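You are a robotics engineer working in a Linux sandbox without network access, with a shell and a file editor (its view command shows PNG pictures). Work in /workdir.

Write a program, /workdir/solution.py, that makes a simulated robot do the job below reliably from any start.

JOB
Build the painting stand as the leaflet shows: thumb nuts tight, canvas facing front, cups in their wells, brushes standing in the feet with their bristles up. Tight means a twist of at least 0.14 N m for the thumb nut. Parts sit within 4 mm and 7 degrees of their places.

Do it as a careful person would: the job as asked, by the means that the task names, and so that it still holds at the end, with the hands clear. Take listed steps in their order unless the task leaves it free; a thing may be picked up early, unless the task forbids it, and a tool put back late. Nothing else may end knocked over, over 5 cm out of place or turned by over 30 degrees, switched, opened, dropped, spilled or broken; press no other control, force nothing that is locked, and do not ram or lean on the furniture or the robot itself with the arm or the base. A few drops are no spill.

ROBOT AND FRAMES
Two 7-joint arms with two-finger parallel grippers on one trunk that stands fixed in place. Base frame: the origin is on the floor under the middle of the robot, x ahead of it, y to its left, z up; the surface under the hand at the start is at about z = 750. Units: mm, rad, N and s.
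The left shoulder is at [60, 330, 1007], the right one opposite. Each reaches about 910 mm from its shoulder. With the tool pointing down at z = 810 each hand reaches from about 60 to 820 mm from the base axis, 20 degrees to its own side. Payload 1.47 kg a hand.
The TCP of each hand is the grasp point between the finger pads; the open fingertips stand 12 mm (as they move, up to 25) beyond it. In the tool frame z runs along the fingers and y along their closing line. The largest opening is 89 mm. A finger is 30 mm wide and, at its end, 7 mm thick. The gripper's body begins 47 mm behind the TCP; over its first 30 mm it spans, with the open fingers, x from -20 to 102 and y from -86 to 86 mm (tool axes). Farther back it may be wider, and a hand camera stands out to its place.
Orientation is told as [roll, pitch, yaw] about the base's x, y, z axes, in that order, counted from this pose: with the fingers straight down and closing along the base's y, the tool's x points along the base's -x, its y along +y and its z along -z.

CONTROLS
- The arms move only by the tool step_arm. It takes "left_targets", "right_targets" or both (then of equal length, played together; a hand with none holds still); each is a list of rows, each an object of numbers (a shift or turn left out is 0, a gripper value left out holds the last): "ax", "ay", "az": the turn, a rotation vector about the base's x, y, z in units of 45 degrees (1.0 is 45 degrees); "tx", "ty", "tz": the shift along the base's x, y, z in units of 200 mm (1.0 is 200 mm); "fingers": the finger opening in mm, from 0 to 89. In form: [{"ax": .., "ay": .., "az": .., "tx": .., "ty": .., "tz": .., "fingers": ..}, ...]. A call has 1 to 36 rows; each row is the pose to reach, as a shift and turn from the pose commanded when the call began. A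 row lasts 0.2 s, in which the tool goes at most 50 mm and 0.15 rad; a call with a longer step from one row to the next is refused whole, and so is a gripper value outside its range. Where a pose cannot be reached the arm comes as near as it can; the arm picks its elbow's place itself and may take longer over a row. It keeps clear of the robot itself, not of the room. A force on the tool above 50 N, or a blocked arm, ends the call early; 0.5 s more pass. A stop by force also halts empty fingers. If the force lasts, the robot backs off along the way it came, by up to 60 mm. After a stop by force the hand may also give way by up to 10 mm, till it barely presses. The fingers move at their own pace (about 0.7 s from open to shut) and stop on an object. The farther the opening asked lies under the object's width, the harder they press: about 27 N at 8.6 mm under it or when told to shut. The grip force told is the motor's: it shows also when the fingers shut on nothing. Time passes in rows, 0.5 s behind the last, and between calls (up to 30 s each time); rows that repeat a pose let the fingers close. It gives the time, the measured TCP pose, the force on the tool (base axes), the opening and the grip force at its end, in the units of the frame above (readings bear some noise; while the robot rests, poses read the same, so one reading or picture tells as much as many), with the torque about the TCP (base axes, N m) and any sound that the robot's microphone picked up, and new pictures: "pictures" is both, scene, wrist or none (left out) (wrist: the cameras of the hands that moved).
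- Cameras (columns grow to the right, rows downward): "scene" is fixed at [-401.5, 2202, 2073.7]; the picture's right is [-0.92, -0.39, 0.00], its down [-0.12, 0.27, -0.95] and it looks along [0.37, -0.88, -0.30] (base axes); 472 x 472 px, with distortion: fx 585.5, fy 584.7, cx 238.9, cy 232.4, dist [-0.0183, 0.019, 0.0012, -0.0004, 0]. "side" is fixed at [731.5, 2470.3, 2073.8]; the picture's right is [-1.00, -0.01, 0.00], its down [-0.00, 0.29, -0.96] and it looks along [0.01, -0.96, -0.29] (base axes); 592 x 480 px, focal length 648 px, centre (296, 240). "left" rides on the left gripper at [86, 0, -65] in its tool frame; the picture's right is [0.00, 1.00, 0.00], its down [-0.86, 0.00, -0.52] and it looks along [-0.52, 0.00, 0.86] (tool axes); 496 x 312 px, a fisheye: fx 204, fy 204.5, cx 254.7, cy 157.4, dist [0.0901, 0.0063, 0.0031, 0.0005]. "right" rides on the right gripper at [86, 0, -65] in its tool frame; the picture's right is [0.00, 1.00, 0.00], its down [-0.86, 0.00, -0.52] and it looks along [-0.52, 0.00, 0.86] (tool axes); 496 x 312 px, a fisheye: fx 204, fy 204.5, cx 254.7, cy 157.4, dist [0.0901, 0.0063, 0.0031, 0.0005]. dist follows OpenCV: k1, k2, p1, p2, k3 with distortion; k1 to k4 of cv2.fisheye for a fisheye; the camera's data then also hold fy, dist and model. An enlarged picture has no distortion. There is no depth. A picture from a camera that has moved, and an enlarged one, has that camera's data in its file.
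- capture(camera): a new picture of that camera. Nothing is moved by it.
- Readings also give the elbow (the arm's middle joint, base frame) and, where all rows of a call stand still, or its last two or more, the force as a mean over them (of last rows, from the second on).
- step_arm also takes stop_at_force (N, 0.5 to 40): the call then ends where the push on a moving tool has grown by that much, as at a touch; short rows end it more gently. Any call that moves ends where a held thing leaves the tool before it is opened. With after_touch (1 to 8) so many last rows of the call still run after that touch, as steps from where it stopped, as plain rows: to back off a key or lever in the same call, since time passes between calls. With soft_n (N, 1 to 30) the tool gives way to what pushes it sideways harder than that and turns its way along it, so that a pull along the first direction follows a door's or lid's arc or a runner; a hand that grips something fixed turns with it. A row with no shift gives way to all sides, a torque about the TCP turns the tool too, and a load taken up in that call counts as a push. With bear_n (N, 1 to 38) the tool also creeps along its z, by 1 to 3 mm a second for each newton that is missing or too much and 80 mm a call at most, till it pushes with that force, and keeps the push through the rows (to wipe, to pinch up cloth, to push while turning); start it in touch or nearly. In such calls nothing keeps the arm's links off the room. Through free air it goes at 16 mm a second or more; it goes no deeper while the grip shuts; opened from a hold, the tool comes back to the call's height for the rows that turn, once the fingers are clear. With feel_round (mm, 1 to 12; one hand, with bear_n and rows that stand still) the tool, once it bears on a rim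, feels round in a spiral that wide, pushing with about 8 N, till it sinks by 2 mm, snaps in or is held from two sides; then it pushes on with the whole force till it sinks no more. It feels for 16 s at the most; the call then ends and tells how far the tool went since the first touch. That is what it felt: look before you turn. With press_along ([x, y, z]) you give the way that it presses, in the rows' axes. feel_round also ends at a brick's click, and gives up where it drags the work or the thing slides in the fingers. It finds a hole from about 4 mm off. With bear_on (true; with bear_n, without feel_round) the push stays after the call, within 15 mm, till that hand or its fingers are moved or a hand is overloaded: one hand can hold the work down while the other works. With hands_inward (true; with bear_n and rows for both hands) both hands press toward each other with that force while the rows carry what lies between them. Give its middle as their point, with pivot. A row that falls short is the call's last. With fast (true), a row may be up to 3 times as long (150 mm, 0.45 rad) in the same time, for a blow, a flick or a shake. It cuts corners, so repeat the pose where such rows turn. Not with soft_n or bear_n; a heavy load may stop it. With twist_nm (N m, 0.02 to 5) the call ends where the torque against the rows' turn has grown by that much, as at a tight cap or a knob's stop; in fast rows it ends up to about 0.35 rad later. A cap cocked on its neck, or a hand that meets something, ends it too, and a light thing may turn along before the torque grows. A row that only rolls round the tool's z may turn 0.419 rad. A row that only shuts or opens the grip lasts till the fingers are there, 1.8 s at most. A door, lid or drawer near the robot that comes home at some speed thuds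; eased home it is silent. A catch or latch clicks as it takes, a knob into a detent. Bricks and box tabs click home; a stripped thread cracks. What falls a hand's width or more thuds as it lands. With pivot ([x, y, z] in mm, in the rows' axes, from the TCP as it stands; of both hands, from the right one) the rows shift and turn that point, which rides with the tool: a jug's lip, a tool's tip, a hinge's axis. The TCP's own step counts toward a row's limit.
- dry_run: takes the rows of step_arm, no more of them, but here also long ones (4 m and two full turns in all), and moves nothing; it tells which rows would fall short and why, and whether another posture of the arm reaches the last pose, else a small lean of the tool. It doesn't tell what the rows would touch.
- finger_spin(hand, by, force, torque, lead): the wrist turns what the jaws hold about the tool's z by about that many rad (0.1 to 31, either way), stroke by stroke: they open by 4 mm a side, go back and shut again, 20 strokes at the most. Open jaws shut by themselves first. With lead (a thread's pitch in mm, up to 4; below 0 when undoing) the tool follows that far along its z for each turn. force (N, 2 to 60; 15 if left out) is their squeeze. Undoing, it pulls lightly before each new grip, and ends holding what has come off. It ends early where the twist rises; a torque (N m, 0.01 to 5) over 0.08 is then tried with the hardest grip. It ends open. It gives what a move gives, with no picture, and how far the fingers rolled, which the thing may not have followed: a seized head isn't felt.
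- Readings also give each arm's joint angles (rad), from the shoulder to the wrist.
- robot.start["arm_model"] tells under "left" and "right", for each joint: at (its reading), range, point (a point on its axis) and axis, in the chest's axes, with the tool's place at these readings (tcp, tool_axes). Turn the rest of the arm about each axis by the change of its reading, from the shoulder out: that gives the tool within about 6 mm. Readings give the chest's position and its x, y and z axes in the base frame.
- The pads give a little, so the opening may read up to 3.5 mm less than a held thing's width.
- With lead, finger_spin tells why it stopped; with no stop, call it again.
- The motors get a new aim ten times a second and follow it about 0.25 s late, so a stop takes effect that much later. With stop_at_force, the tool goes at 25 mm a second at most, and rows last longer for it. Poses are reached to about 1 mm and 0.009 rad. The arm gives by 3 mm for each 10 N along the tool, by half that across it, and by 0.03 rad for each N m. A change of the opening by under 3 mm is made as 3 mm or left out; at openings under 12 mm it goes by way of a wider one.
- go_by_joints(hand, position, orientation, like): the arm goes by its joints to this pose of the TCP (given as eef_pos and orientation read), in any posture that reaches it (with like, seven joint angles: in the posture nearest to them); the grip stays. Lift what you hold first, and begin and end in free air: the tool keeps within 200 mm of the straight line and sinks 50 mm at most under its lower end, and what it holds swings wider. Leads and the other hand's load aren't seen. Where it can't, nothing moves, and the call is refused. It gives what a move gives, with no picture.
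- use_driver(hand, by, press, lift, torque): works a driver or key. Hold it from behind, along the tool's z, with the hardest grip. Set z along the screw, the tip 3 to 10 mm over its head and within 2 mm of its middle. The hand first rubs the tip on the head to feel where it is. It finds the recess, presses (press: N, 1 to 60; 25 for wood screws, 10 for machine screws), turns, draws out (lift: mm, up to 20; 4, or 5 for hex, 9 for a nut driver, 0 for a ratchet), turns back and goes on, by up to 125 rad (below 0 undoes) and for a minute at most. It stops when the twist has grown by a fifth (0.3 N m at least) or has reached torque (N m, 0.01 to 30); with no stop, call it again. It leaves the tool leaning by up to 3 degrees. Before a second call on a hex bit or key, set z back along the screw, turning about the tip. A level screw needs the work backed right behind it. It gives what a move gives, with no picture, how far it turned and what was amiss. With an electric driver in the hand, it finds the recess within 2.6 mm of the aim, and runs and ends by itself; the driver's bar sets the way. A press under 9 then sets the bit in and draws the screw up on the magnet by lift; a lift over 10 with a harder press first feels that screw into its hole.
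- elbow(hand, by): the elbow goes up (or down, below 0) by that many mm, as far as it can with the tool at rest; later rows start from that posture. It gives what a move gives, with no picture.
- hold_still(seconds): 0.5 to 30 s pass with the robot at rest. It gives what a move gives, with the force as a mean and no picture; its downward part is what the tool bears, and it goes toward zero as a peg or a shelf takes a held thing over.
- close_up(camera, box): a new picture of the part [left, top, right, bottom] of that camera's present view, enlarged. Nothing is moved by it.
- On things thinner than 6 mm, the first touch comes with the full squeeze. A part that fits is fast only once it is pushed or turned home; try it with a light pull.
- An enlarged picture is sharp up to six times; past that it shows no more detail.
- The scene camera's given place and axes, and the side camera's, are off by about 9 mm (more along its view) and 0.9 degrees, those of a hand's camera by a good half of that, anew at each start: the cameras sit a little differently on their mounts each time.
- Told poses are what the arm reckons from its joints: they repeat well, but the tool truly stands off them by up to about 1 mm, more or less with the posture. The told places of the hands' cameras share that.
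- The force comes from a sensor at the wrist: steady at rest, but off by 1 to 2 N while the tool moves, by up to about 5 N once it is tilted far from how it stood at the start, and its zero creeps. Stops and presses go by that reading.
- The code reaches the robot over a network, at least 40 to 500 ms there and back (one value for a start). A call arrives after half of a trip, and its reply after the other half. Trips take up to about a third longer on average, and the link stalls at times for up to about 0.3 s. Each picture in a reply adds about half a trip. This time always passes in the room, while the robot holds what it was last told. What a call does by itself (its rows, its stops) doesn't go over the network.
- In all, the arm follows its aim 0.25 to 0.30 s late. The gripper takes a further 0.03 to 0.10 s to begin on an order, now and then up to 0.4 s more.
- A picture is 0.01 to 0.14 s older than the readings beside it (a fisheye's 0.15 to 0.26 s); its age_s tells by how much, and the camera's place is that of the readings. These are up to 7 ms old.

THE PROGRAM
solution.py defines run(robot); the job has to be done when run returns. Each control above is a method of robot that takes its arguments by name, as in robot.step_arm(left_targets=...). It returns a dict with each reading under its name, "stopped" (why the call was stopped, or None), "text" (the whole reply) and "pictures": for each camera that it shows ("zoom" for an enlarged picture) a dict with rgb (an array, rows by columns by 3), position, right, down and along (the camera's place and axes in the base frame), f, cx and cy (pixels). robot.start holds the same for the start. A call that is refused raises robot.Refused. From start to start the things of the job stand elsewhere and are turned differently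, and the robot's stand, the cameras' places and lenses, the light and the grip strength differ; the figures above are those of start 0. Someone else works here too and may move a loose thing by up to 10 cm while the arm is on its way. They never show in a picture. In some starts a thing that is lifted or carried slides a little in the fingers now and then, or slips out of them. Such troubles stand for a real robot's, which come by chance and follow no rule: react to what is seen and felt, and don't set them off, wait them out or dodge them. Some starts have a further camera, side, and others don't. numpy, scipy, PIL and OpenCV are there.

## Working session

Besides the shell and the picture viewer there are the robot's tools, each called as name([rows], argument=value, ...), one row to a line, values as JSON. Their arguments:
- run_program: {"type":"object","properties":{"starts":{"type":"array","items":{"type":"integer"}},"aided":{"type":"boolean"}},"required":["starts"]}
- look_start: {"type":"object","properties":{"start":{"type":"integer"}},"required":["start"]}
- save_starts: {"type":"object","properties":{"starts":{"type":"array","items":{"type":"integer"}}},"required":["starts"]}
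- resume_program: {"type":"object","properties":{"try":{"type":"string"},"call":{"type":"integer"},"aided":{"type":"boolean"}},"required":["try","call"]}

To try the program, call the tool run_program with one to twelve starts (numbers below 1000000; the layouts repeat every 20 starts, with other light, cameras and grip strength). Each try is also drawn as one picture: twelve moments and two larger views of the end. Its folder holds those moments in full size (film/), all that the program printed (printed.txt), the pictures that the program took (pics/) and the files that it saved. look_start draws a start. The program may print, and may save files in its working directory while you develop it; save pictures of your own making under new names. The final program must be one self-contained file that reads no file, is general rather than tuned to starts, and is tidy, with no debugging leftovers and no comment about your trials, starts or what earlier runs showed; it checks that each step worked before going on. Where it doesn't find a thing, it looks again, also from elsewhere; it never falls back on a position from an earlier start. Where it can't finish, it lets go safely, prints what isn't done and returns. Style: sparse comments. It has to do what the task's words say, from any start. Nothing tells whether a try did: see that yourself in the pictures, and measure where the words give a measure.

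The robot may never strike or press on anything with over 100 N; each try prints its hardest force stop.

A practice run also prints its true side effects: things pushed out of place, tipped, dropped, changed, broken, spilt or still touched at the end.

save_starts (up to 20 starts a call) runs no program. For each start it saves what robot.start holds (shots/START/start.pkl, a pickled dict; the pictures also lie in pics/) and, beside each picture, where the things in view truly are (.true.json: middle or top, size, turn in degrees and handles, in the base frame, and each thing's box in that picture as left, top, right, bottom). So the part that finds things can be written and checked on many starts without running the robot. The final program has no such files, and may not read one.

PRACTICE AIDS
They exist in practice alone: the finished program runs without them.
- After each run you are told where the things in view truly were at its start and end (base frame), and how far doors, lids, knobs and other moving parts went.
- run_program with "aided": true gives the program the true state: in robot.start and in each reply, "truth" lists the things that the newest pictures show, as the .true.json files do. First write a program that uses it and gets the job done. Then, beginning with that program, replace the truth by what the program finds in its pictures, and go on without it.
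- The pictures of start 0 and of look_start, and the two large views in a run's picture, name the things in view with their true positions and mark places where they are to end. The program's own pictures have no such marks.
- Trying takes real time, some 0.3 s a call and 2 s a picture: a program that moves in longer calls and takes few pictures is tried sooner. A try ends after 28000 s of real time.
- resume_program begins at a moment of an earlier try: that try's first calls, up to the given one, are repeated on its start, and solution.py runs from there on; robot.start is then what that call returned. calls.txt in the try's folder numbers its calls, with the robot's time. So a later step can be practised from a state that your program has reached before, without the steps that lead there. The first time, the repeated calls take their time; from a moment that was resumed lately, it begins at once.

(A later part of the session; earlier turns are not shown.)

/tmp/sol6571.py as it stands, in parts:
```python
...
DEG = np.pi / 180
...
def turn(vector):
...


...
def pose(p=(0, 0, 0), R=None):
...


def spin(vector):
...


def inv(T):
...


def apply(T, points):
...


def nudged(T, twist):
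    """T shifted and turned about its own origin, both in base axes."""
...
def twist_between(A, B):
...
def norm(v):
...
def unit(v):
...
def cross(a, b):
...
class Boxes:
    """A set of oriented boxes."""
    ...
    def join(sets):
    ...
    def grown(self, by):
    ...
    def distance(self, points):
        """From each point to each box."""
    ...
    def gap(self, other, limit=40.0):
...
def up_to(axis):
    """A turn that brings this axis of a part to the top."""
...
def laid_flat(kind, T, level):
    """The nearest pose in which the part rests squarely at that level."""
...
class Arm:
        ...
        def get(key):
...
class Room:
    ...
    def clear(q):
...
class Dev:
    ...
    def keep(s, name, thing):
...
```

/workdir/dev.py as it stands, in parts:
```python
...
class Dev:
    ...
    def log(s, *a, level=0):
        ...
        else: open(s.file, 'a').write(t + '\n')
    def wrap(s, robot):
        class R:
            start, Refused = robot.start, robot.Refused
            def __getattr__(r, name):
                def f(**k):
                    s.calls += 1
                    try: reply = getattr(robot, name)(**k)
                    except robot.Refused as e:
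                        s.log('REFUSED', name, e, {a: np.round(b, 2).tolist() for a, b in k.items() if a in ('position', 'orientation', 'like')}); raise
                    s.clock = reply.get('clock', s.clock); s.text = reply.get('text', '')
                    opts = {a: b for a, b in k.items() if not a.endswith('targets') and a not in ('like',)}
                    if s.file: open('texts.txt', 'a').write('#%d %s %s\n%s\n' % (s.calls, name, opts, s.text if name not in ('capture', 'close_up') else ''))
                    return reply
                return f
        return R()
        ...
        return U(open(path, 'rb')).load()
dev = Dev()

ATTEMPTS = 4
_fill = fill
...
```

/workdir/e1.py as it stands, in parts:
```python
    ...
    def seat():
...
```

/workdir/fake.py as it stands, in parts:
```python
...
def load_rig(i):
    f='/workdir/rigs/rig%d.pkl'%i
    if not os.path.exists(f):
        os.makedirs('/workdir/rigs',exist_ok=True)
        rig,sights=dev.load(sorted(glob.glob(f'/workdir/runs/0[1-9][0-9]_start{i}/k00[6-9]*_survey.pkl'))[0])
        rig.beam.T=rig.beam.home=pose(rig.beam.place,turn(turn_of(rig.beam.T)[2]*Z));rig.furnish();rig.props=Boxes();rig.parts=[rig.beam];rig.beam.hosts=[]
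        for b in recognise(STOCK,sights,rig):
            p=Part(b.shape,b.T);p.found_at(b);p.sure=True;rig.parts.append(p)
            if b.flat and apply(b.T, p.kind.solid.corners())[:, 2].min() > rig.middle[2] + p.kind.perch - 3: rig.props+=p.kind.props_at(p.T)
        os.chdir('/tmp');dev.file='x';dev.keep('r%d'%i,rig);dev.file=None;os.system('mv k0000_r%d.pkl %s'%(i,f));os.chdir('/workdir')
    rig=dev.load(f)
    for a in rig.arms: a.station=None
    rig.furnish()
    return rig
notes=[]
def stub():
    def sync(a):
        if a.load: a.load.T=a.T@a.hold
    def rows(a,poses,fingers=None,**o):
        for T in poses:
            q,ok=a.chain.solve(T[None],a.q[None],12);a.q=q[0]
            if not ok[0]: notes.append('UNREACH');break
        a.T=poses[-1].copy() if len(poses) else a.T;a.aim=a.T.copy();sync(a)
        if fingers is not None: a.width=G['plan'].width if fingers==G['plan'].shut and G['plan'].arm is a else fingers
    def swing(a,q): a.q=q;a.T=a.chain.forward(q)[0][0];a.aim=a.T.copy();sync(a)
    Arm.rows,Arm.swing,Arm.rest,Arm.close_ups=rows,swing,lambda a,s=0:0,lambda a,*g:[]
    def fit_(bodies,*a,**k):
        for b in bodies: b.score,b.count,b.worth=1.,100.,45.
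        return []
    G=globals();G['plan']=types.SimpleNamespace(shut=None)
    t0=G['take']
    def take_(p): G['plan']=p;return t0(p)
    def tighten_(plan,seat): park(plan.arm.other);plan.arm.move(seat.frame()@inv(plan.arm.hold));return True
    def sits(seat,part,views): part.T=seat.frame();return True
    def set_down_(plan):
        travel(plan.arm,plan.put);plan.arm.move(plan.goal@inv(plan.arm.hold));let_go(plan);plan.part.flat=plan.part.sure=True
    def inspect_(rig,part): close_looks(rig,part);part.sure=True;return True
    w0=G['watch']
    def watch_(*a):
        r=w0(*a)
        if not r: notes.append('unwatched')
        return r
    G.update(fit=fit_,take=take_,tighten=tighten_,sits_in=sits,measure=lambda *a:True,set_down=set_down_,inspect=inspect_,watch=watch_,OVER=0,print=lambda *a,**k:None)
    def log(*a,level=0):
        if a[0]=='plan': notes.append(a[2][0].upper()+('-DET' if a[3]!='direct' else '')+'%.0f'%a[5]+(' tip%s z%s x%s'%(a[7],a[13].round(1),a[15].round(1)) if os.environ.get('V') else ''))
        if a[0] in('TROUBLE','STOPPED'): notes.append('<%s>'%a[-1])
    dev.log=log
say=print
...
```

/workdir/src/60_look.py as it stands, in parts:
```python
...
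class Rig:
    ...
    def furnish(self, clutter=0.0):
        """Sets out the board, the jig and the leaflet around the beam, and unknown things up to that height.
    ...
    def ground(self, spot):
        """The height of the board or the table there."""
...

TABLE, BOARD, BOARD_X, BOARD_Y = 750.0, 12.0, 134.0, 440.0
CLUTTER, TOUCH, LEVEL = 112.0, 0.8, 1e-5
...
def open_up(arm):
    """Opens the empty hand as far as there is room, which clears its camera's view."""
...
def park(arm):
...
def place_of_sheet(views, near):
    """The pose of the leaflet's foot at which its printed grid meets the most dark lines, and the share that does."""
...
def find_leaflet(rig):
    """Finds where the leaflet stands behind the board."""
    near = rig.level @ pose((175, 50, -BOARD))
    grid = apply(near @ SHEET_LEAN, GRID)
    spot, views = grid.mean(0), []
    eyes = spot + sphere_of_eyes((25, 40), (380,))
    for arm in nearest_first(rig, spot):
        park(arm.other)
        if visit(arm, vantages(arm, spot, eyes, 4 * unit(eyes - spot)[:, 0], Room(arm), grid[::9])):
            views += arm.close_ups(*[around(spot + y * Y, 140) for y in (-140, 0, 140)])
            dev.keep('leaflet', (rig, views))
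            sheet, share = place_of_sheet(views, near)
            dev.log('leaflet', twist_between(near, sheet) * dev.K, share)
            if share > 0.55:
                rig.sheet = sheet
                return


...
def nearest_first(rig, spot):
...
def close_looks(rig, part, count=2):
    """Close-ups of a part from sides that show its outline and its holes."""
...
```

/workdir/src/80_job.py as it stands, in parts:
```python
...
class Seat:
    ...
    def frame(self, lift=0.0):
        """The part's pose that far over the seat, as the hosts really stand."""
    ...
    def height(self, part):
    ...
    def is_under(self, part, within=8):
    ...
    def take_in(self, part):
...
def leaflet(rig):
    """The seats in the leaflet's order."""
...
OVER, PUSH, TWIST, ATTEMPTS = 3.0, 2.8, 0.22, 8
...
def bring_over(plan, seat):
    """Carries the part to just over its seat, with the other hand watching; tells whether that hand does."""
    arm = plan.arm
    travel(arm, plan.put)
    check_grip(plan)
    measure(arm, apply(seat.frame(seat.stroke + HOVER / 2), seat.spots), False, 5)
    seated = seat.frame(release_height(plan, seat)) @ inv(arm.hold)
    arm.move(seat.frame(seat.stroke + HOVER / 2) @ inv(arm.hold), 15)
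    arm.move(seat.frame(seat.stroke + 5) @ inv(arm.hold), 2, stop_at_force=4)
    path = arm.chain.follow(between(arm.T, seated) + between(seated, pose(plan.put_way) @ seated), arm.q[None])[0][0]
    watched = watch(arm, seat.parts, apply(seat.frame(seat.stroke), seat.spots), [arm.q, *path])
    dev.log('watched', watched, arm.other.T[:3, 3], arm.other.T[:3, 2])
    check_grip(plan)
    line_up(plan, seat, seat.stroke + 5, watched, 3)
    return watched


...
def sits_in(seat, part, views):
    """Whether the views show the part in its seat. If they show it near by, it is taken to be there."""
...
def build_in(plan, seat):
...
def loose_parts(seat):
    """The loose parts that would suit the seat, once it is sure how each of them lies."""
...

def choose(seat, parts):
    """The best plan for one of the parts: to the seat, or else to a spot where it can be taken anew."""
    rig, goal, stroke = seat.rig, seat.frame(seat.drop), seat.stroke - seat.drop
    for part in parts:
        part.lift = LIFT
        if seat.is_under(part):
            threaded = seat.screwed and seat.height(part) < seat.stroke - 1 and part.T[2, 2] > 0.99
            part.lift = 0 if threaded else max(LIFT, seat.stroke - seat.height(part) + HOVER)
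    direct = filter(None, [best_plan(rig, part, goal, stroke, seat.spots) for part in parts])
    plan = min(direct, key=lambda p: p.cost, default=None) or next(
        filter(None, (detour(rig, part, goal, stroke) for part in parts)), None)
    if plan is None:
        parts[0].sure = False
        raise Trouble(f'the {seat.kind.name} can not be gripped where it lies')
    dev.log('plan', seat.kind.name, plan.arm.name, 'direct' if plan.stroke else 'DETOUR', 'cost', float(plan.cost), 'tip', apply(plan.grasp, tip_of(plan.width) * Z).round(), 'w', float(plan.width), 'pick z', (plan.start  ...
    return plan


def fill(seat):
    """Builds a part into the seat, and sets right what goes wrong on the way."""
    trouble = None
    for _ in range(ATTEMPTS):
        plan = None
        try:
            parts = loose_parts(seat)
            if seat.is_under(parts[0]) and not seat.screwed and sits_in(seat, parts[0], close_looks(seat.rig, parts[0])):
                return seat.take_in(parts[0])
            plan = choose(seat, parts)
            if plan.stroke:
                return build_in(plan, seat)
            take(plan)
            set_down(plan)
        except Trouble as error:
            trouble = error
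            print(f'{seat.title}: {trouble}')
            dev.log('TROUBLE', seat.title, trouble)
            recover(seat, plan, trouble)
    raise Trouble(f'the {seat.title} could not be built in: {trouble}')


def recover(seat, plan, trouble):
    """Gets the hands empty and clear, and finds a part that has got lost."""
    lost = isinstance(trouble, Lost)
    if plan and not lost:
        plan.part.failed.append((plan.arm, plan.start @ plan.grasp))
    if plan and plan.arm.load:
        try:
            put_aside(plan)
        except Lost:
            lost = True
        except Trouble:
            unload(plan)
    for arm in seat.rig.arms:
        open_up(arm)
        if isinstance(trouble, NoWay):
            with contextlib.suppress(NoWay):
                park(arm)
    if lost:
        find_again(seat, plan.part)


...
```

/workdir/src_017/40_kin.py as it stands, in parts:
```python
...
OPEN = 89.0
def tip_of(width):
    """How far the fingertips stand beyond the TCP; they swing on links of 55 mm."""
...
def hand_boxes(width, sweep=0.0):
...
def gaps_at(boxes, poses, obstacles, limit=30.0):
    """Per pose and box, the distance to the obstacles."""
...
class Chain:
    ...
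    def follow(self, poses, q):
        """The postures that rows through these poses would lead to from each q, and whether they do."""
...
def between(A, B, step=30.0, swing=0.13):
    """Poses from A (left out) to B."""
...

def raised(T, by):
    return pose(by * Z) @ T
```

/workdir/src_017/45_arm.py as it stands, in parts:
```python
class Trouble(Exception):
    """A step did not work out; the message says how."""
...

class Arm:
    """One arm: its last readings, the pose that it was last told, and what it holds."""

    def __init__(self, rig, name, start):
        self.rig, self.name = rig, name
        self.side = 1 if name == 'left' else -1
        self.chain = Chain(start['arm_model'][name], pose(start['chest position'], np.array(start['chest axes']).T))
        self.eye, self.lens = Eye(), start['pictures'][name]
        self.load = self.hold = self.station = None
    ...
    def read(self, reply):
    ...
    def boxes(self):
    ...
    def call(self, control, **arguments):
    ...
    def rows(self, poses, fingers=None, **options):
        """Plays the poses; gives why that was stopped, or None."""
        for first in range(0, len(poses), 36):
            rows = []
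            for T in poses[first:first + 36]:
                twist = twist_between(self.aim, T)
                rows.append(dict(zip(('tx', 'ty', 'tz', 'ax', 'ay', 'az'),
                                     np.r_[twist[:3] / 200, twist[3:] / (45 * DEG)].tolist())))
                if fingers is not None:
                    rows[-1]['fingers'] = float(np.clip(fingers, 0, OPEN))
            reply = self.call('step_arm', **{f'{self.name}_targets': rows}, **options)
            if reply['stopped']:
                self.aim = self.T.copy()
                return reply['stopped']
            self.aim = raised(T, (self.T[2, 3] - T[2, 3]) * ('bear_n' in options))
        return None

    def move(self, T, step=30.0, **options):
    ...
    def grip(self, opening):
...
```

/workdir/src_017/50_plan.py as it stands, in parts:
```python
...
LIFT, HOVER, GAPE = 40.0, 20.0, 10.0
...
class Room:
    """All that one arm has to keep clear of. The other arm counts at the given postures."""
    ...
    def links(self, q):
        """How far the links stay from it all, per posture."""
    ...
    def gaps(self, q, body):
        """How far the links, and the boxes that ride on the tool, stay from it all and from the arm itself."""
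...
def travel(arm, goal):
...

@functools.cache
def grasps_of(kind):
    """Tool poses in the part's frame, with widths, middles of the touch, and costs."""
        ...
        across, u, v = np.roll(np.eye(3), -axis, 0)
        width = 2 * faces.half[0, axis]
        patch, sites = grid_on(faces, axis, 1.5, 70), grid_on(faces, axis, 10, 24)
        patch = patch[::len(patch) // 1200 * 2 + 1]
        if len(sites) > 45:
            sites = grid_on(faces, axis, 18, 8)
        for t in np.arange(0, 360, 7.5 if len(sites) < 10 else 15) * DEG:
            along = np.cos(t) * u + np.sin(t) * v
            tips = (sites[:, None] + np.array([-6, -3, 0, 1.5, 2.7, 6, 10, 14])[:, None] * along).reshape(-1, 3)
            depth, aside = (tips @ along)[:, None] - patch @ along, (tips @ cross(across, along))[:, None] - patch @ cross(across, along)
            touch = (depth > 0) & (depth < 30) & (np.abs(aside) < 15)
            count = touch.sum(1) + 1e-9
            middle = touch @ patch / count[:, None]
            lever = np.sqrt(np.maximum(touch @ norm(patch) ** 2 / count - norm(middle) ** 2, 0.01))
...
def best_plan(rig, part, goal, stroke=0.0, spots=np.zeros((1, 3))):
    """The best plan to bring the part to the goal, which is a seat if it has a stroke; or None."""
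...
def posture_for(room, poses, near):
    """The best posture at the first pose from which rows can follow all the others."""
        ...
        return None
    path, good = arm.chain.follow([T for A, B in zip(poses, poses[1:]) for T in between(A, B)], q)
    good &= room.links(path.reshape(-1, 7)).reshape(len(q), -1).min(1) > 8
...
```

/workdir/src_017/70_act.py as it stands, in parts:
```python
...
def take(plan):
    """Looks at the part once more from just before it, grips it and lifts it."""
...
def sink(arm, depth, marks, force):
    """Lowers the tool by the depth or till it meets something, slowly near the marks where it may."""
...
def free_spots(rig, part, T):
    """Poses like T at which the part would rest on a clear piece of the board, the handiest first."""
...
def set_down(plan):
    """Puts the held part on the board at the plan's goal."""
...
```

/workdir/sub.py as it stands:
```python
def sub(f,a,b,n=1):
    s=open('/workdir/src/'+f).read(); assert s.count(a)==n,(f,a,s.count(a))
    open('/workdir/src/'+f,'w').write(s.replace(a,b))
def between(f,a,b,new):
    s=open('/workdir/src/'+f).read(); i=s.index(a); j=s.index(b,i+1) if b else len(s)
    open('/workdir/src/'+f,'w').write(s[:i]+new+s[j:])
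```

```bash
cd /workdir; python3 - <<'EOF'
from sub import *
sub('60_look.py','share > 0.55','share > 0.45')
between('70_act.py','@functools.cache\ndef turns_needed',None,'')
s=open('src/70_act.py').read().rstrip()+'\n';open('src/70_act.py','w').write(s)
sub('45_arm.py','''            rows = []
            for T in poses[first:first + 36]:
                twist = twist_between(self.aim, T)
                rows.append(dict(zip(('tx', 'ty', 'tz', 'ax', 'ay', 'az'),
                                     np.r_[twist[:3] / 200, twist[3:] / (45 * DEG)].tolist())))
                if fingers is not None:
                    rows[-1]['fingers'] = float(np.clip(fingers, 0, OPEN))
            reply''','''            piece = poses[first:first + 36]
            rows = [row_for(self.aim, T, fingers) for T in piece]
            reply''')
sub('45_arm.py','''raised(T, (self.T[2, 3] - T[2, 3]) * ('bear_n' in options))''','''raised(piece[-1], (self.T[2, 3] - piece[-1][2, 3]) * ('bear_n' in options))''')
sub('45_arm.py','''class Arm:''','''def row_for(A, B, fingers=None):
    twist = twist_between(A, B)
    row = dict(zip(('tx', 'ty', 'tz', 'ax', 'ay', 'az'), np.r_[twist[:3] / 200, twist[3:] / (45 * DEG)].tolist()))
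    return row if fingers is None else row | {'fingers': float(np.clip(fingers, 0, OPEN))}


class Arm:''')
sub('40_kin.py','''def raised(T, by):''','''def through(poses, step=30.0):
    return [T for A, B in zip(poses, poses[1:]) for T in between(A, B, step)]


def raised(T, by):''')
sub('50_plan.py','''arm.chain.follow([T for A, B in zip(poses, poses[1:]) for T in between(A, B)], q)''','''arm.chain.follow(through(poses), q)''')
sub('80_job.py','''between(arm.T, seated) + between(seated, pose(plan.put_way) @ seated)''','''through([arm.T, seated, pose(plan.put_way) @ seated])''')
open('src/75_shift.py','w').write('''

# ---------------------------------------------------------------- parts that lie awkwardly

FIST = hand_boxes(0)
CLASP, DRAG = 14.0, 4.0


@contextlib.contextmanager
def imagined(part, T):
    real, part.T = part.T, T
    try:
        yield
    finally:
        part.T = real


def resting_poses(rig, part):
    """Poses in which the part can rest on the free board, the upright ones first."""
    kind, ups = part.kind, []
    size = kind.high - kind.low
    for up in (Z, X, -X, Y, -Y, -Z):
        steady = size[up == 0].min() > 0.1 * abs(size @ up)
        if steady and not any(S[:3, :3] @ up @ other > 0.99 for S in kind.turns for other in ups):
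            ups.append(up)
            way = kind.way(up_to(up))
            spots = [free_spots(rig, part, spin((yaw * DEG - np.arctan2(way[1], way[0])) * Z) @ up_to(up))
                     for yaw in ((0,) if kind.round and up[2] else (90, 0, 270, 180, 45, 135))]
            yield from itertools.islice((T for T in itertools.chain(*itertools.zip_longest(*spots)) if T is not None),
                                        6 if len(spots) == 1 else 12)


def detour(rig, part, goal, stroke, steps=1):
    """A plan to set the part down where and how it can be taken anew: for its seat, or for so many more steps to that."""
    if not best_plan(rig, part, part.T):
        return None
    stops = list(resting_poses(rig, part))

    @functools.cache
    def onward(i):
        with imagined(part, stops[i]):
            return best_plan(rig, part, goal, stroke)

    def towards(j):
        return best_plan(rig, part, stops[j]) or best_plan(rig, part, raised(stops[j], 6))

    def leads_on(i):
        with imagined(part, stops[i]):
            return clasp_plan(rig, part) or any(map(towards, itertools.islice(filter(onward, range(len(stops))), 6)))

    if steps == 1:
        return next(filter(None, map(towards, filter(onward, range(len(stops))))), None)
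    return next((plan for i in range(len(stops)) if (plan := towards(i)) and leads_on(i)), None)


def clasp_plan(rig, part):
    """How both hands can clasp a long part by its ends and roll it a quarter turn nearer to upright:
    its path, and for each arm the grasp and the first posture. Or None."""
    kind, start = part.kind, part.T
    uprightness = lambda T: max((T @ S)[2, 2] for S in kind.turns)
    if kind.high[1] < 70 or abs(start[2, 1]) > 0.4 or abs(start[1, 1]) < 0.5:
        return None
    rooms = [Room(arm, [part], []) for arm in rig.arms]
    things, left = rooms[0].things, np.sign(start[1, 1])
    for roll in (90 * DEG, -90 * DEG):
        rolled = laid_flat(kind, start @ spin(roll * Y), rig.middle[2])
        if uprightness(rolled) < uprightness(start) + 0.3:
            continue
        square = spin(np.arctan(rolled[0, 1] / rolled[1, 1]) * Z) @ rolled
        goals = itertools.chain(*[itertools.islice(free_spots(rig, part, T), 10) for T in (square, rolled)])
        for goal, lift, share, deep in itertools.product(sorted(goals, key=lambda T: norm(T[:3, 3] - start[:3, 3])),
                                                         (55, 120), (0.5, 0.35, 0.65), (7, 3, 0.5, -1.5)):
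            along = unit(-(1 - share) * start[2, :3] * (1, 0, 1) - share * goal[2, :3])
            grasps = [pose(out * (kind.high[1] + 15.5) + (deep - tip_of(0)) * along, np.c_[out, cross(along, out), along])
                      for out in (left * Y, -left * Y)]
            path = through([start, raised(start, lift), raised(goal, lift), raised(goal, 0.5)])
            load = Boxes.join(FIST.grown((6, 0, 0)).at(grasp) for grasp in grasps)
            if (len(path) > 30 or gaps_at(load, np.array([start, goal] + path), things, 2).min() < 1
                    or gaps_at(kind.solid, np.array(path[1:-1]), things, 5).min() < 4):
                continue
            routes = [[raised(start @ grasp, LIFT), *[T @ grasp for T in [start] + path], raised(goal @ grasp, 2 * LIFT)]
                      for grasp in grasps]
            first = [posture_for(room, poses, room.arm.q) for room, poses in zip(rooms, routes)]
            if all(q is not None for q in first):
                a, b = (arm.chain.follow(poses, q[None])[0][0] for arm, poses, q in zip(rig.arms, routes, first))
                if all(Room(rig.arms[0], [part], [q]).links(p[None])[0] > 8 for p, q in zip(a[::3], b[::3])):
                    return path, grasps, first
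    return None


def roll_over(rig, part):
    """Rolls the part over between both hands; tells whether there was a way to."""
    plan = clasp_plan(rig, part)
    if plan is None:
        return False
    path, grasps, first = plan
    dev.log('roll', part.kind.name, part.place, path[-1][:3, 3], grasps[0][:3, 2])
    for arm in rig.arms:
        park(arm)
    for arm, q in zip(rig.arms, first):
        arm.grip(0)
        travel(arm, q)
    part.sure = part.flat = False
    for arm, grasp in zip(rig.arms, grasps):
        beside = part.T @ grasp @ pose(5 * X)
        arm.move(raised(beside, 20))
        arm.move(beside, stop_at_force=6)
    right = rig.arms[1]
    rows = [row_for(part.T, T) for T in [part.T] * 6 + path]
    reply = right.call('step_arm', left_targets=rows, right_targets=rows, pivot=(part.place - right.T[:3, 3]).tolist(),
                       bear_n=CLASP, hands_inward=True)
    dev.log('rolled', reply['stopped'], *[twist_between(path[-1] @ g, a.T) * dev.K for a, g in zip(rig.arms, grasps)], *[a.force for a in rig.arms])
    part.T = right.T @ inv(grasps[1])
    apart = {f'{arm.name}_targets': [row_for(arm.T, arm.T @ pose(x * X)) for x in (2, 4, 7, 10)] for arm in rig.arms}
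    right.call('step_arm', **apart)
    for arm in rig.arms:
        arm.aim = arm.T.copy()
        arm.move(raised(arm.aim, 2 * LIFT))
        open_up(arm)
    return True


def roomier(rig, part, things):
    """Level shifts that would slide the part to where it has more room around it, the best first."""
    shifts = np.array([far * np.array([np.cos(t), np.sin(t), 0]) for far in (25, 50, 90, 140) for t in np.arange(0, 360, 15) * DEG])
    corners = part.boxes.corners()
    floor = corners[:, 2].min()
    flat = part.kind.solid.at(laid_flat(part.kind, part.T, floor + 2))
    column = Boxes.join(flat.at(pose(z * Z)) for z in (0, 30, 60, 100))
    sides = things[(things.corners().reshape(-1, 8, 3)[..., 2].max(1) > floor + 4)]
    start = flat.gap(sides)
    costs = []
    for shift in np.r_[shifts, [np.zeros(3)]]:
        ends = corners + shift
        blocked = gaps_at(flat, np.array(between(np.eye(4), pose(shift), 8)), sides).min() < min(start, 2) - 0.5
        split = len({rig.ground(corner) for corner in ends}) > 1
        room = np.minimum(column.at(pose(shift)).gaps(sides, 60).reshape(4, -1).min(1), (25, 40, 60, 60)).mean()
        costs.append(np.inf if blocked or ends[:, 0].min() < min(corners[:, 0].min(), FRONT)
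                     else 15 * split - room + norm(shift) / 25 + norm(ends.mean(0)[:2] - (450, 0)) / 15)
    return [shifts[k] for k in np.argsort(costs[:-1])[:12] if np.isfinite(costs[k])]


def pressing_poses(part):
    """Tool poses that put the shut fingertips on top of the part, the best first."""
    kind, found = part.kind, []
    way, tips = kind.way(part.T), FIST[[0, 1]].corners()
    length = np.ptp(part.boxes.corners() @ way)
    for offset in (0, 0.25, -0.25, 0.42, -0.42) if length > 60 else (0,):
        for tilt, bearing, yaw in itertools.product((0, 20, 40), range(0, 360, 45), range(0, 360, 90)):
            if tilt or not bearing:
                R = turn(tilt * DEG * turn(bearing * DEG * Z) @ way) @ turn(yaw * DEG * Z) @ np.c_[way, cross(-Z, way), -Z]
                ends = tips @ R.T
                touch = ends[ends[:, 2] < ends[:, 2].min() + 0.5].mean(0)
                spot = part.place + offset * length * way * (1, 1, 0) + np.arange(80, -40, -0.5)[:, None] * Z
                inside = part.boxes.distance(spot).min(1) < 1.5
                if inside.any():
                    found.append((tilt / 20 + 6 * abs(offset), pose(spot[inside][0] - touch, R)))
    return [T for _, T in sorted(found, key=lambda f: f[0])]


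def drag(rig, part):
    """Presses on the part with shut fingers and slides it to where it has more room; tells whether there was a way to."""
    rooms = [Room(arm, [part], []) for arm in nearest_first(rig, part.place)]
    things, presses = rooms[0].things, np.array(pressing_poses(part))
    for shift in roomier(rig, part, things):
        free = presses
        for step in [LIFT * Z, shift + LIFT * Z, *np.linspace(0 * Z, shift, 6)]:
            free = free[(gaps_at(FIST, pose(step) @ free, things, 6) > np.where(np.arange(len(FIST)) < 4, 1.5, 5)).all(1)]
        for at, room in itertools.product(free[:16], rooms):
            q = posture_for(room, [raised(at, LIFT), at, pose(shift) @ at, pose(shift + LIFT * Z) @ at], room.arm.q)
            if q is not None:
                arm = room.arm
                dev.log('drag', part.kind.name, arm.name, part.place, shift, at[:3, 2])
                park(arm.other)
                arm.grip(0)
                travel(arm, q)
                part.sure = part.flat = False
                zero = arm.force
                sink(arm, LIFT + 8, [LIFT - 10, LIFT - 4, LIFT + 3], 2.5)
                stopped = arm.rows([arm.aim] * 2 + between(arm.aim, pose(shift) @ arm.aim, 6),
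                                   bear_n=max(DRAG + zero[2], 1), press_along=[0, 0, -1])
                dev.log('dragged', stopped, arm.T[:3, 3] - at[:3, 3], arm.force - zero)
                part.T = pose((arm.T[:3, 3] - at[:3, 3]) * (1, 1, 0)) @ part.T
                arm.move(raised(arm.aim, LIFT), 15)
                open_up(arm)
                return True
    return False
''')
sub('60_look.py','TABLE, BOARD, BOARD_X, BOARD_Y = 750.0, 12.0, 134.0, 440.0','TABLE, FRONT, BOARD, BOARD_X, BOARD_Y = 750.0, 240.0, 12.0, 134.0, 440.0')
between('80_job.py','def choose(','def recover(','''def choose(seat, parts):
    """The best plan for one of the parts: to the seat, or else to a spot where it can be taken anew.
    None if a part had to be rolled over or dragged clear first."""
    rig, goal, stroke = seat.rig, seat.frame(seat.drop), seat.stroke - seat.drop
    for part in parts:
        part.lift = LIFT
        if seat.is_under(part):
            threaded = seat.screwed and seat.height(part) < seat.stroke - 1 and part.T[2, 2] > 0.99
            part.lift = 0 if threaded else max(LIFT, seat.stroke - seat.height(part) + HOVER)
    plans = [plan for part in parts if (plan := best_plan(rig, part, goal, stroke, seat.spots))]
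    if plans:
        return min(plans, key=lambda plan: plan.cost)
    for steps, otherwise in ((1, roll_over), (2, drag)):
        for part in parts:
            if plan := detour(rig, part, goal, stroke, steps):
                return plan
        if any(otherwise(rig, part) for part in parts):
            return None
    parts[0].sure = False
    raise Trouble(f'the {seat.kind.name} can not be gripped where it lies')


def fill(seat):
    """Builds a part into the seat, and sets right what goes wrong on the way."""
    trouble = 'it lies too awkwardly'
    for _ in range(ATTEMPTS):
        plan = None
        try:
            parts = loose_parts(seat)
            if seat.is_under(parts[0]) and not seat.screwed and sits_in(seat, parts[0], close_looks(seat.rig, parts[0])):
                return seat.take_in(parts[0])
            plan = choose(seat, parts)
            dev.plan(plan)
            if plan and plan.stroke:
                return build_in(plan, seat)
            if plan:
                take(plan)
                set_down(plan)
        except Trouble as error:
            trouble = error
            print(f'{seat.title}: {trouble}')
            dev.log('TROUBLE', seat.title, trouble)
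            recover(seat, plan, trouble)
    raise Trouble(f'the {seat.title} could not be built in: {trouble}')


''')
s=open('dev.py').read()
s=s.replace('''    def wrap(s, robot):''','''    def plan(s, plan):
        if plan: s.log('plan', plan.part.kind.name, plan.arm.name, 'direct' if plan.stroke else 'DETOUR', 'cost', float(plan.cost), 'tip', apply(plan.grasp, tip_of(plan.width) * Z).round(), 'w', float(plan.width), 'pick z', (plan.start @ plan.grasp)[:3, 2], 'put z', (plan.goal @ plan.grasp)[:3, 2], 'x', (plan.goal @ plan.grasp)[:3, 0], 'up', plan.start[2, :3], plan.goal[2, :3])
    def wrap(s, robot):''').replace('dev = Dev()\n','dev = Dev()\nRig.sheet = None\n')
open('dev.py','w').write(s)
EOF
cat t_drop.py; ls rigs
```

```text
"""t_drop.py layout n kinds...: plans for parts lying at random"""
exec(open('fake.py').read().split("if __name__")[0])
i,n=int(sys.argv[1]),int(sys.argv[2]);rig=load_rig(i);stub();rnd=np.random.default_rng(i)
RESTS={'foot':[Z,Y,-Y,-Z],'post':[X],'block':[Z,X],'ledge':[Z,-Z],'canvas':[X,-X],'clamp':[Z,-Z],'rail':[Z,X],'mast':[X],'washer':[Z],'nut':[Z,-Z,X],'cup':[Z,X,-Z],'brush':[X]}
for seat in leaflet(rig):
    part=[p for p in rig.parts if p.kind is seat.kind and not p.built][0]
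    if seat.kind.name in sys.argv[3:] and not seat.title.startswith('left'):
        for rest in RESTS[seat.kind.name]:
            out=[];t=time.process_time()
            for k in range(n):
                others=Boxes.join([rig.props,rig.fixed]+[p.boxes for p in rig.parts if p is not part])
                while True:
                    xy=rig.middle+(rnd.uniform(-130,130),rnd.uniform(-330,330),0)
                    part.T=laid_flat(part.kind,pose(xy,turn(rnd.uniform(0,6.3)*Z))@up_to(rest),rig.middle[2])
                    if part.boxes.gap(others)>0.3: break
                part.flat=True
                try: p=choose(seat,[part]);r='d' if isinstance(p,Plan) and p.stroke else 'D' if isinstance(p,Plan) else 'S'
                except Trouble: r='X%s'%(part.place-rig.middle)[:2].round().astype(int).tolist()
                out.append(r)
            say(i,seat.kind.name,rest.astype(int).tolist(),''.join(out),'%.0fs'%((time.process_time()-t)/n),flush=True)
    part.T=seat.frame();seat.take_in(part)
rig0.pkl
rig1.pkl
rig10.pkl
rig11.pkl
rig12.pkl
rig13.pkl
rig14.pkl
rig18.pkl
rig19.pkl
rig2.pkl
rig3.pkl
rig4.pkl
rig5.pkl
rig6.pkl
rig8.pkl
rig9.pkl
```

```bash
cd /workdir; python3 - <<'EOF'
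s=open('fake.py').read()
s=s.replace("""    rig=dev.load(f)
    for a""","""    rig=dev.load(f)
    if rig.sheet is None:
        sights=dev.load(sorted(glob.glob(f'/workdir/runs/0[1-9][0-9]_start{i}/k0[01]*_survey.pkl'))[0])[1];rig.furnish()
        rig.sheet=place_of_sheet(sights[0][3:]+sights[2][3:],rig.level@pose((175,50,-BOARD)))[0]
        lg=dev.file;os.chdir('/tmp');dev.file='x';dev.keep('r%d'%i,rig);dev.file=lg;os.system('mv k0000_r%d.pkl %s'%(i,f));os.chdir('/workdir')
    for a""")
s=s.replace("""    Arm.rows,Arm.swing""","""    def call(a,control,**k):
        for arm in a.rig.arms:
            r=k[arm.name+'_targets'][-1];tw=np.r_[[r[x]*200 for x in('tx','ty','tz')],[r[x]*45*DEG for x in('ax','ay','az')]]
            c=pose(a.rig.arms[1].T[:3,3]+k['pivot']) if 'pivot' in k and arm is a.rig.arms[0] else c if 'pivot' in k else arm.T
            rows(arm,between(arm.T,nudged(c,tw)@inv(c)@arm.T))
        return {'stopped':None}
    Arm.call=call
    Arm.rows,Arm.swing""")
s=s.replace("""    def inspect_(rig,part): close_looks(rig,part);part.sure=True;return True""","""    def inspect_(rig,part):
        close_looks(rig,part);part.sure=True
        if not part.flat and apply(part.T,part.kind.solid.corners())[:,2].min()<rig.middle[2]+3 and np.abs(part.T[2,:3]).max()>0.99: part.T=laid_flat(part.kind,part.T,rig.ground(part.place))
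        return True""")
s=s.replace("""        if a[0] in('TROUBLE'""","""        if a[0] in('drag','roll'): notes.append(a[0]+(str(a[4].round()[:2]) if a[0]=='drag' else ''))
        if a[0] in('TROUBLE'""")
s=s.replace("""    G.update(fit""","""    G['ATTEMPTS']=6
    def recover_(seat,plan,trouble,r=recover):
        if 'can not be gripped' in str(trouble): raise trouble
        r(seat,plan,trouble)
    G.update(recover=recover_,fit""")
open('fake.py','w').write(s)
open('t_drop.py','w').write('''"""t_drop.py layout n kinds...: whole recoveries of parts lying at random"""
exec(open('fake.py').read().split("if __name__")[0])
i,n=int(sys.argv[1]),int(sys.argv[2]);rig=load_rig(i);stub();rnd=np.random.default_rng(i)
RESTS={'foot':[Z,Y,-Y,-Z],'post':[X],'block':[Z,X],'ledge':[Z,-Z],'canvas':[X,-X],'clamp':[Z,-Z],'rail':[Z,X],'mast':[X],'washer':[Z],'nut':[Z,-Z,X],'cup':[Z,X,-Z],'brush':[X]}
for seat in leaflet(rig):
    part=[p for p in rig.parts if p.kind is seat.kind and not p.built][0]
    if seat.kind.name in sys.argv[3:] and not seat.title.startswith('left'):
        for rest in RESTS[seat.kind.name][int(os.environ.get('R',0)):]:
            for k in range(n):
                others=Boxes.join([rig.props,rig.fixed]+[p.boxes for p in rig.parts if p is not part]);t=time.process_time()
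                while True:
                    xy=rig.middle+(rnd.uniform(-190,190),rnd.uniform(-330,330),0)
                    yaw=rnd.normal()*.5 if seat.kind.name in('canvas',) else rnd.uniform(0,6.3)
                    part.T=laid_flat(part.kind,pose(xy,turn(yaw*Z))@up_to(rest),rig.ground(xy))
                    if part.boxes.gap(others)>0.3 and len({rig.ground(c) for c in part.boxes.corners()})==1: break
                part.flat=part.sure=True;part.built=False;seat.part=None;part.failed=[];notes.clear();at=(part.place-rig.middle)[:2].round().astype(int).tolist()
                for a in rig.arms: a.load=None;park(a)
                fill(seat)
                say(i,seat.kind.name,rest.astype(int).tolist(),at,'%.0f'%(yaw/DEG),'OK' if seat.part else 'FAIL',' '.join(notes)[:200],'%.0fs'%(time.process_time()-t),flush=True)
    part.T=seat.frame();seat.take_in(part)
''')
EOF
(timeout 550 python3 t_drop.py 0 3 ledge canvas rail > /tmp/a.txt 2>&1 &) ; timeout 550 python3 t_drop.py 1 4 nut post 2>&1 | tail -30; cat /tmp/a.txt
```

```text
1 post [1, 0, 0] [-97, 177] 76 OK R6 2s
1 post [1, 0, 0] [-162, -160] 275 OK R5 2s
1 post [1, 0, 0] [-80, -266] 267 OK R5 1s
1 post [1, 0, 0] [-51, -291] 231 OK R4 2s
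1 nut [0, 0, 1] [-172, -285] 29 OK R3 1s
1 nut [0, 0, 1] [-87, 50] 291 OK drag[-23.  87.] R3 3s
1 nut [0, 0, 1] [-88, -143] 298 OK L3 1s
1 nut [0, 0, 1] [-109, 184] 100 OK R3 1s
1 nut [0, 0, -1] [157, 10] 110 FAIL drag[-6. 24.] drag[ 0. 25.] drag[ 0. 25.] drag[ -0. -25.] drag[ 0. 25.] drag[ -0. -25.] <the right nut could not be built in: it lies too awkwardly> 5s
1 nut [0, 0, -1] [47, -1] 13 FAIL drag[25.  0.] drag[22. 12.] drag[ -0. -25.] drag[ 0. 25.] drag[ -0. -25.] drag[ 0. 25.] <the right nut could not be built in: it lies too awkwardly> 13s
1 nut [0, 0, -1] [119, 280] 240 FAIL drag[-25.   0.] drag[-135.  -36.] drag[-13. -48.] drag[-43. -25.] drag[-22. -13.] drag[-35. -35.] <the right nut could not be built in: it lies too awkwardly> 64s
1 nut [0, 0, -1] [-113, -97] 196 FAIL drag[-64.  64.] drag[-12.  22.] drag[ 0. 25.] drag[ 0. 25.] drag[ -0. -25.] drag[ 0. 25.] <the right nut could not be built in: it lies too awkwardly> 62s
1 nut [1, 0, 0] [-27, -249] 349 OK L-DET7 R3 6s
1 nut [1, 0, 0] [43, -165] 36 OK R-DET7 R3 6s
1 nut [1, 0, 0] [-81, 295] 347 OK L-DET5 R3 3s
1 nut [1, 0, 0] [56, -146] 257 OK R-DET3 R-DET7 R3 9s
0 ledge [0, 0, 1] [-23, 300] 180 OK L5 3s
0 ledge [0, 0, 1] [-36, 271] 16 OK L5 2s
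0 ledge [0, 0, 1] [-86, 289] 9 OK L5 2s
0 ledge [0, 0, -1] [-56, -303] 355 FAIL drag[18. 18.] drag[ -0. -25.] drag[ 0. 25.] drag[ -0. -25.] drag[ 0. 25.] drag[ -0. -25.] <the ledge could not be built in: it lies too awkwardly> 76s
0 ledge [0, 0, -1] [-37, -306] 168 FAIL drag[-18.  18.] drag[  6. -24.] drag[ 0. 25.] drag[ -0. -25.] drag[ 0. 25.] drag[ -0. -25.] <the ledge could not be built in: it lies too awkwardly> 81s
```

```bash
cd /workdir; pkill -f t_drop; python3 - <<'EOF'
from sub import *
sub('50_plan.py','''            tips = (sites[:, None] + np.array([-6, -3, 0, 1.5, 2.7, 6, 10, 14])[:, None] * along).reshape(-1, 3)
            depth, aside = (tips @ along)[:, None] - patch @ along, (tips @ cross(across, along))[:, None] - patch @ cross(across, along)
''','''            side = cross(across, along)
            offsets = [deep * along + wide * side for deep in (-6, -3, 0, 1.5, 2.7, 6, 10, 14)
                       for wide in ((0, -6, 6, -11, 11) if kind.name == 'nut' else (0,))]
            tips = (sites[:, None] + offsets).reshape(-1, 3)
            depth, aside = (tips @ along)[:, None] - patch @ along, (tips @ side)[:, None] - patch @ side
''')
EOF
cat > t_p.py <<'EOF'
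exec(open('fake.py').read().split("if __name__")[0])
rig=load_rig(0);stub()
for seat in leaflet(rig):
    part=[p for p in rig.parts if p.kind is seat.kind and not p.built][0]
    if seat.kind.name=='ledge': break
    part.T=seat.frame();seat.take_in(part)
import inspect as I
src=open('src/75_shift.py').read();a=src.index('def clasp_plan');b=src.index('def roll_over')
src=src[a:b].replace("                continue\n            routes","                C[(len(path)>30,gaps_at(load, np.array([start]), things, 2).min()<1,gaps_at(load, np.array([goal]), things, 2).min()<1,gaps_at(load, np.array(path), things, 2).min()<1,gaps_at(kind.solid, np.array(path[1:-1]), things, 5).min() < 4)]+=1;continue\n            routes").replace("            if all(q is not None","            C[tuple(q is None for q in first)]+=1\n            if all(q is not None")
exec(src)
import collections
for xy in ((-23,280),(-56,-303)):
    C=collections.Counter()
    part.T=laid_flat(part.kind,pose(rig.middle+(*xy,0))@up_to(-Z),rig.middle[2])
    t=time.process_time();say(xy,clasp_plan(rig,part) is not None,time.process_time()-t)
    for k,v in C.items(): say([bool(x) for x in k],v)
say([(p.kind.name,(p.place-rig.middle).round()[:2]) for p in rig.parts if not p.built])
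EOF
(timeout 500 python3 t_drop.py 1 4 nut > /tmp/a.txt 2>&1 &); python3 t_p.py; sleep 100; cat /tmp/a.txt
```

```text
(-23, 280) False 2.05210154
[False, True, False, True, False] 48
[False, True, False, True, True] 48
[False, True, True, True, False] 48
[False, True, True, True, True] 48
(-56, -303) False 2.1954363299999997
[False, True, False, True, False] 96
[False, True, True, True, False] 56
[False, False, True, True, False] 40
[('ledge', array([ -56., -303.])), ('clamp', array([  50., -250.])), ('canvas', array([ 113., -250.])), ('mast', array([ 36., 291.])), ('rail', array([-158.,  227.])), ('brush', array([-112.,   -0.])), ('brush', array([113.,  -0.])), ('nut', array([-109., -301.])), ('cup', array([  25., -387.])), ('cup', array([  95., -386.])), ('washer', array([-105., -230.])), ('washer', array([-105., -175.])), ('nut', array([-102.,  451.]))]
1 nut [0, 0, 1] [4, 297] 52 OK L3 2s
1 nut [0, 0, 1] [-180, 167] 194 OK R3 1s
1 nut [0, 0, 1] [-65, 190] 109 OK R3 1s
1 nut [0, 0, 1] [-18, -242] 146 OK R3 1s
1 nut [0, 0, -1] [-113, -157] 271 FAIL drag[-35.  35.] drag[-45.  78.] drag[ 6. 24.] drag[ 0. 25.] drag[ 0. 25.] drag[ 0. 25.] <the right nut could not be built in: it lies too awkwardly> 94s
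```

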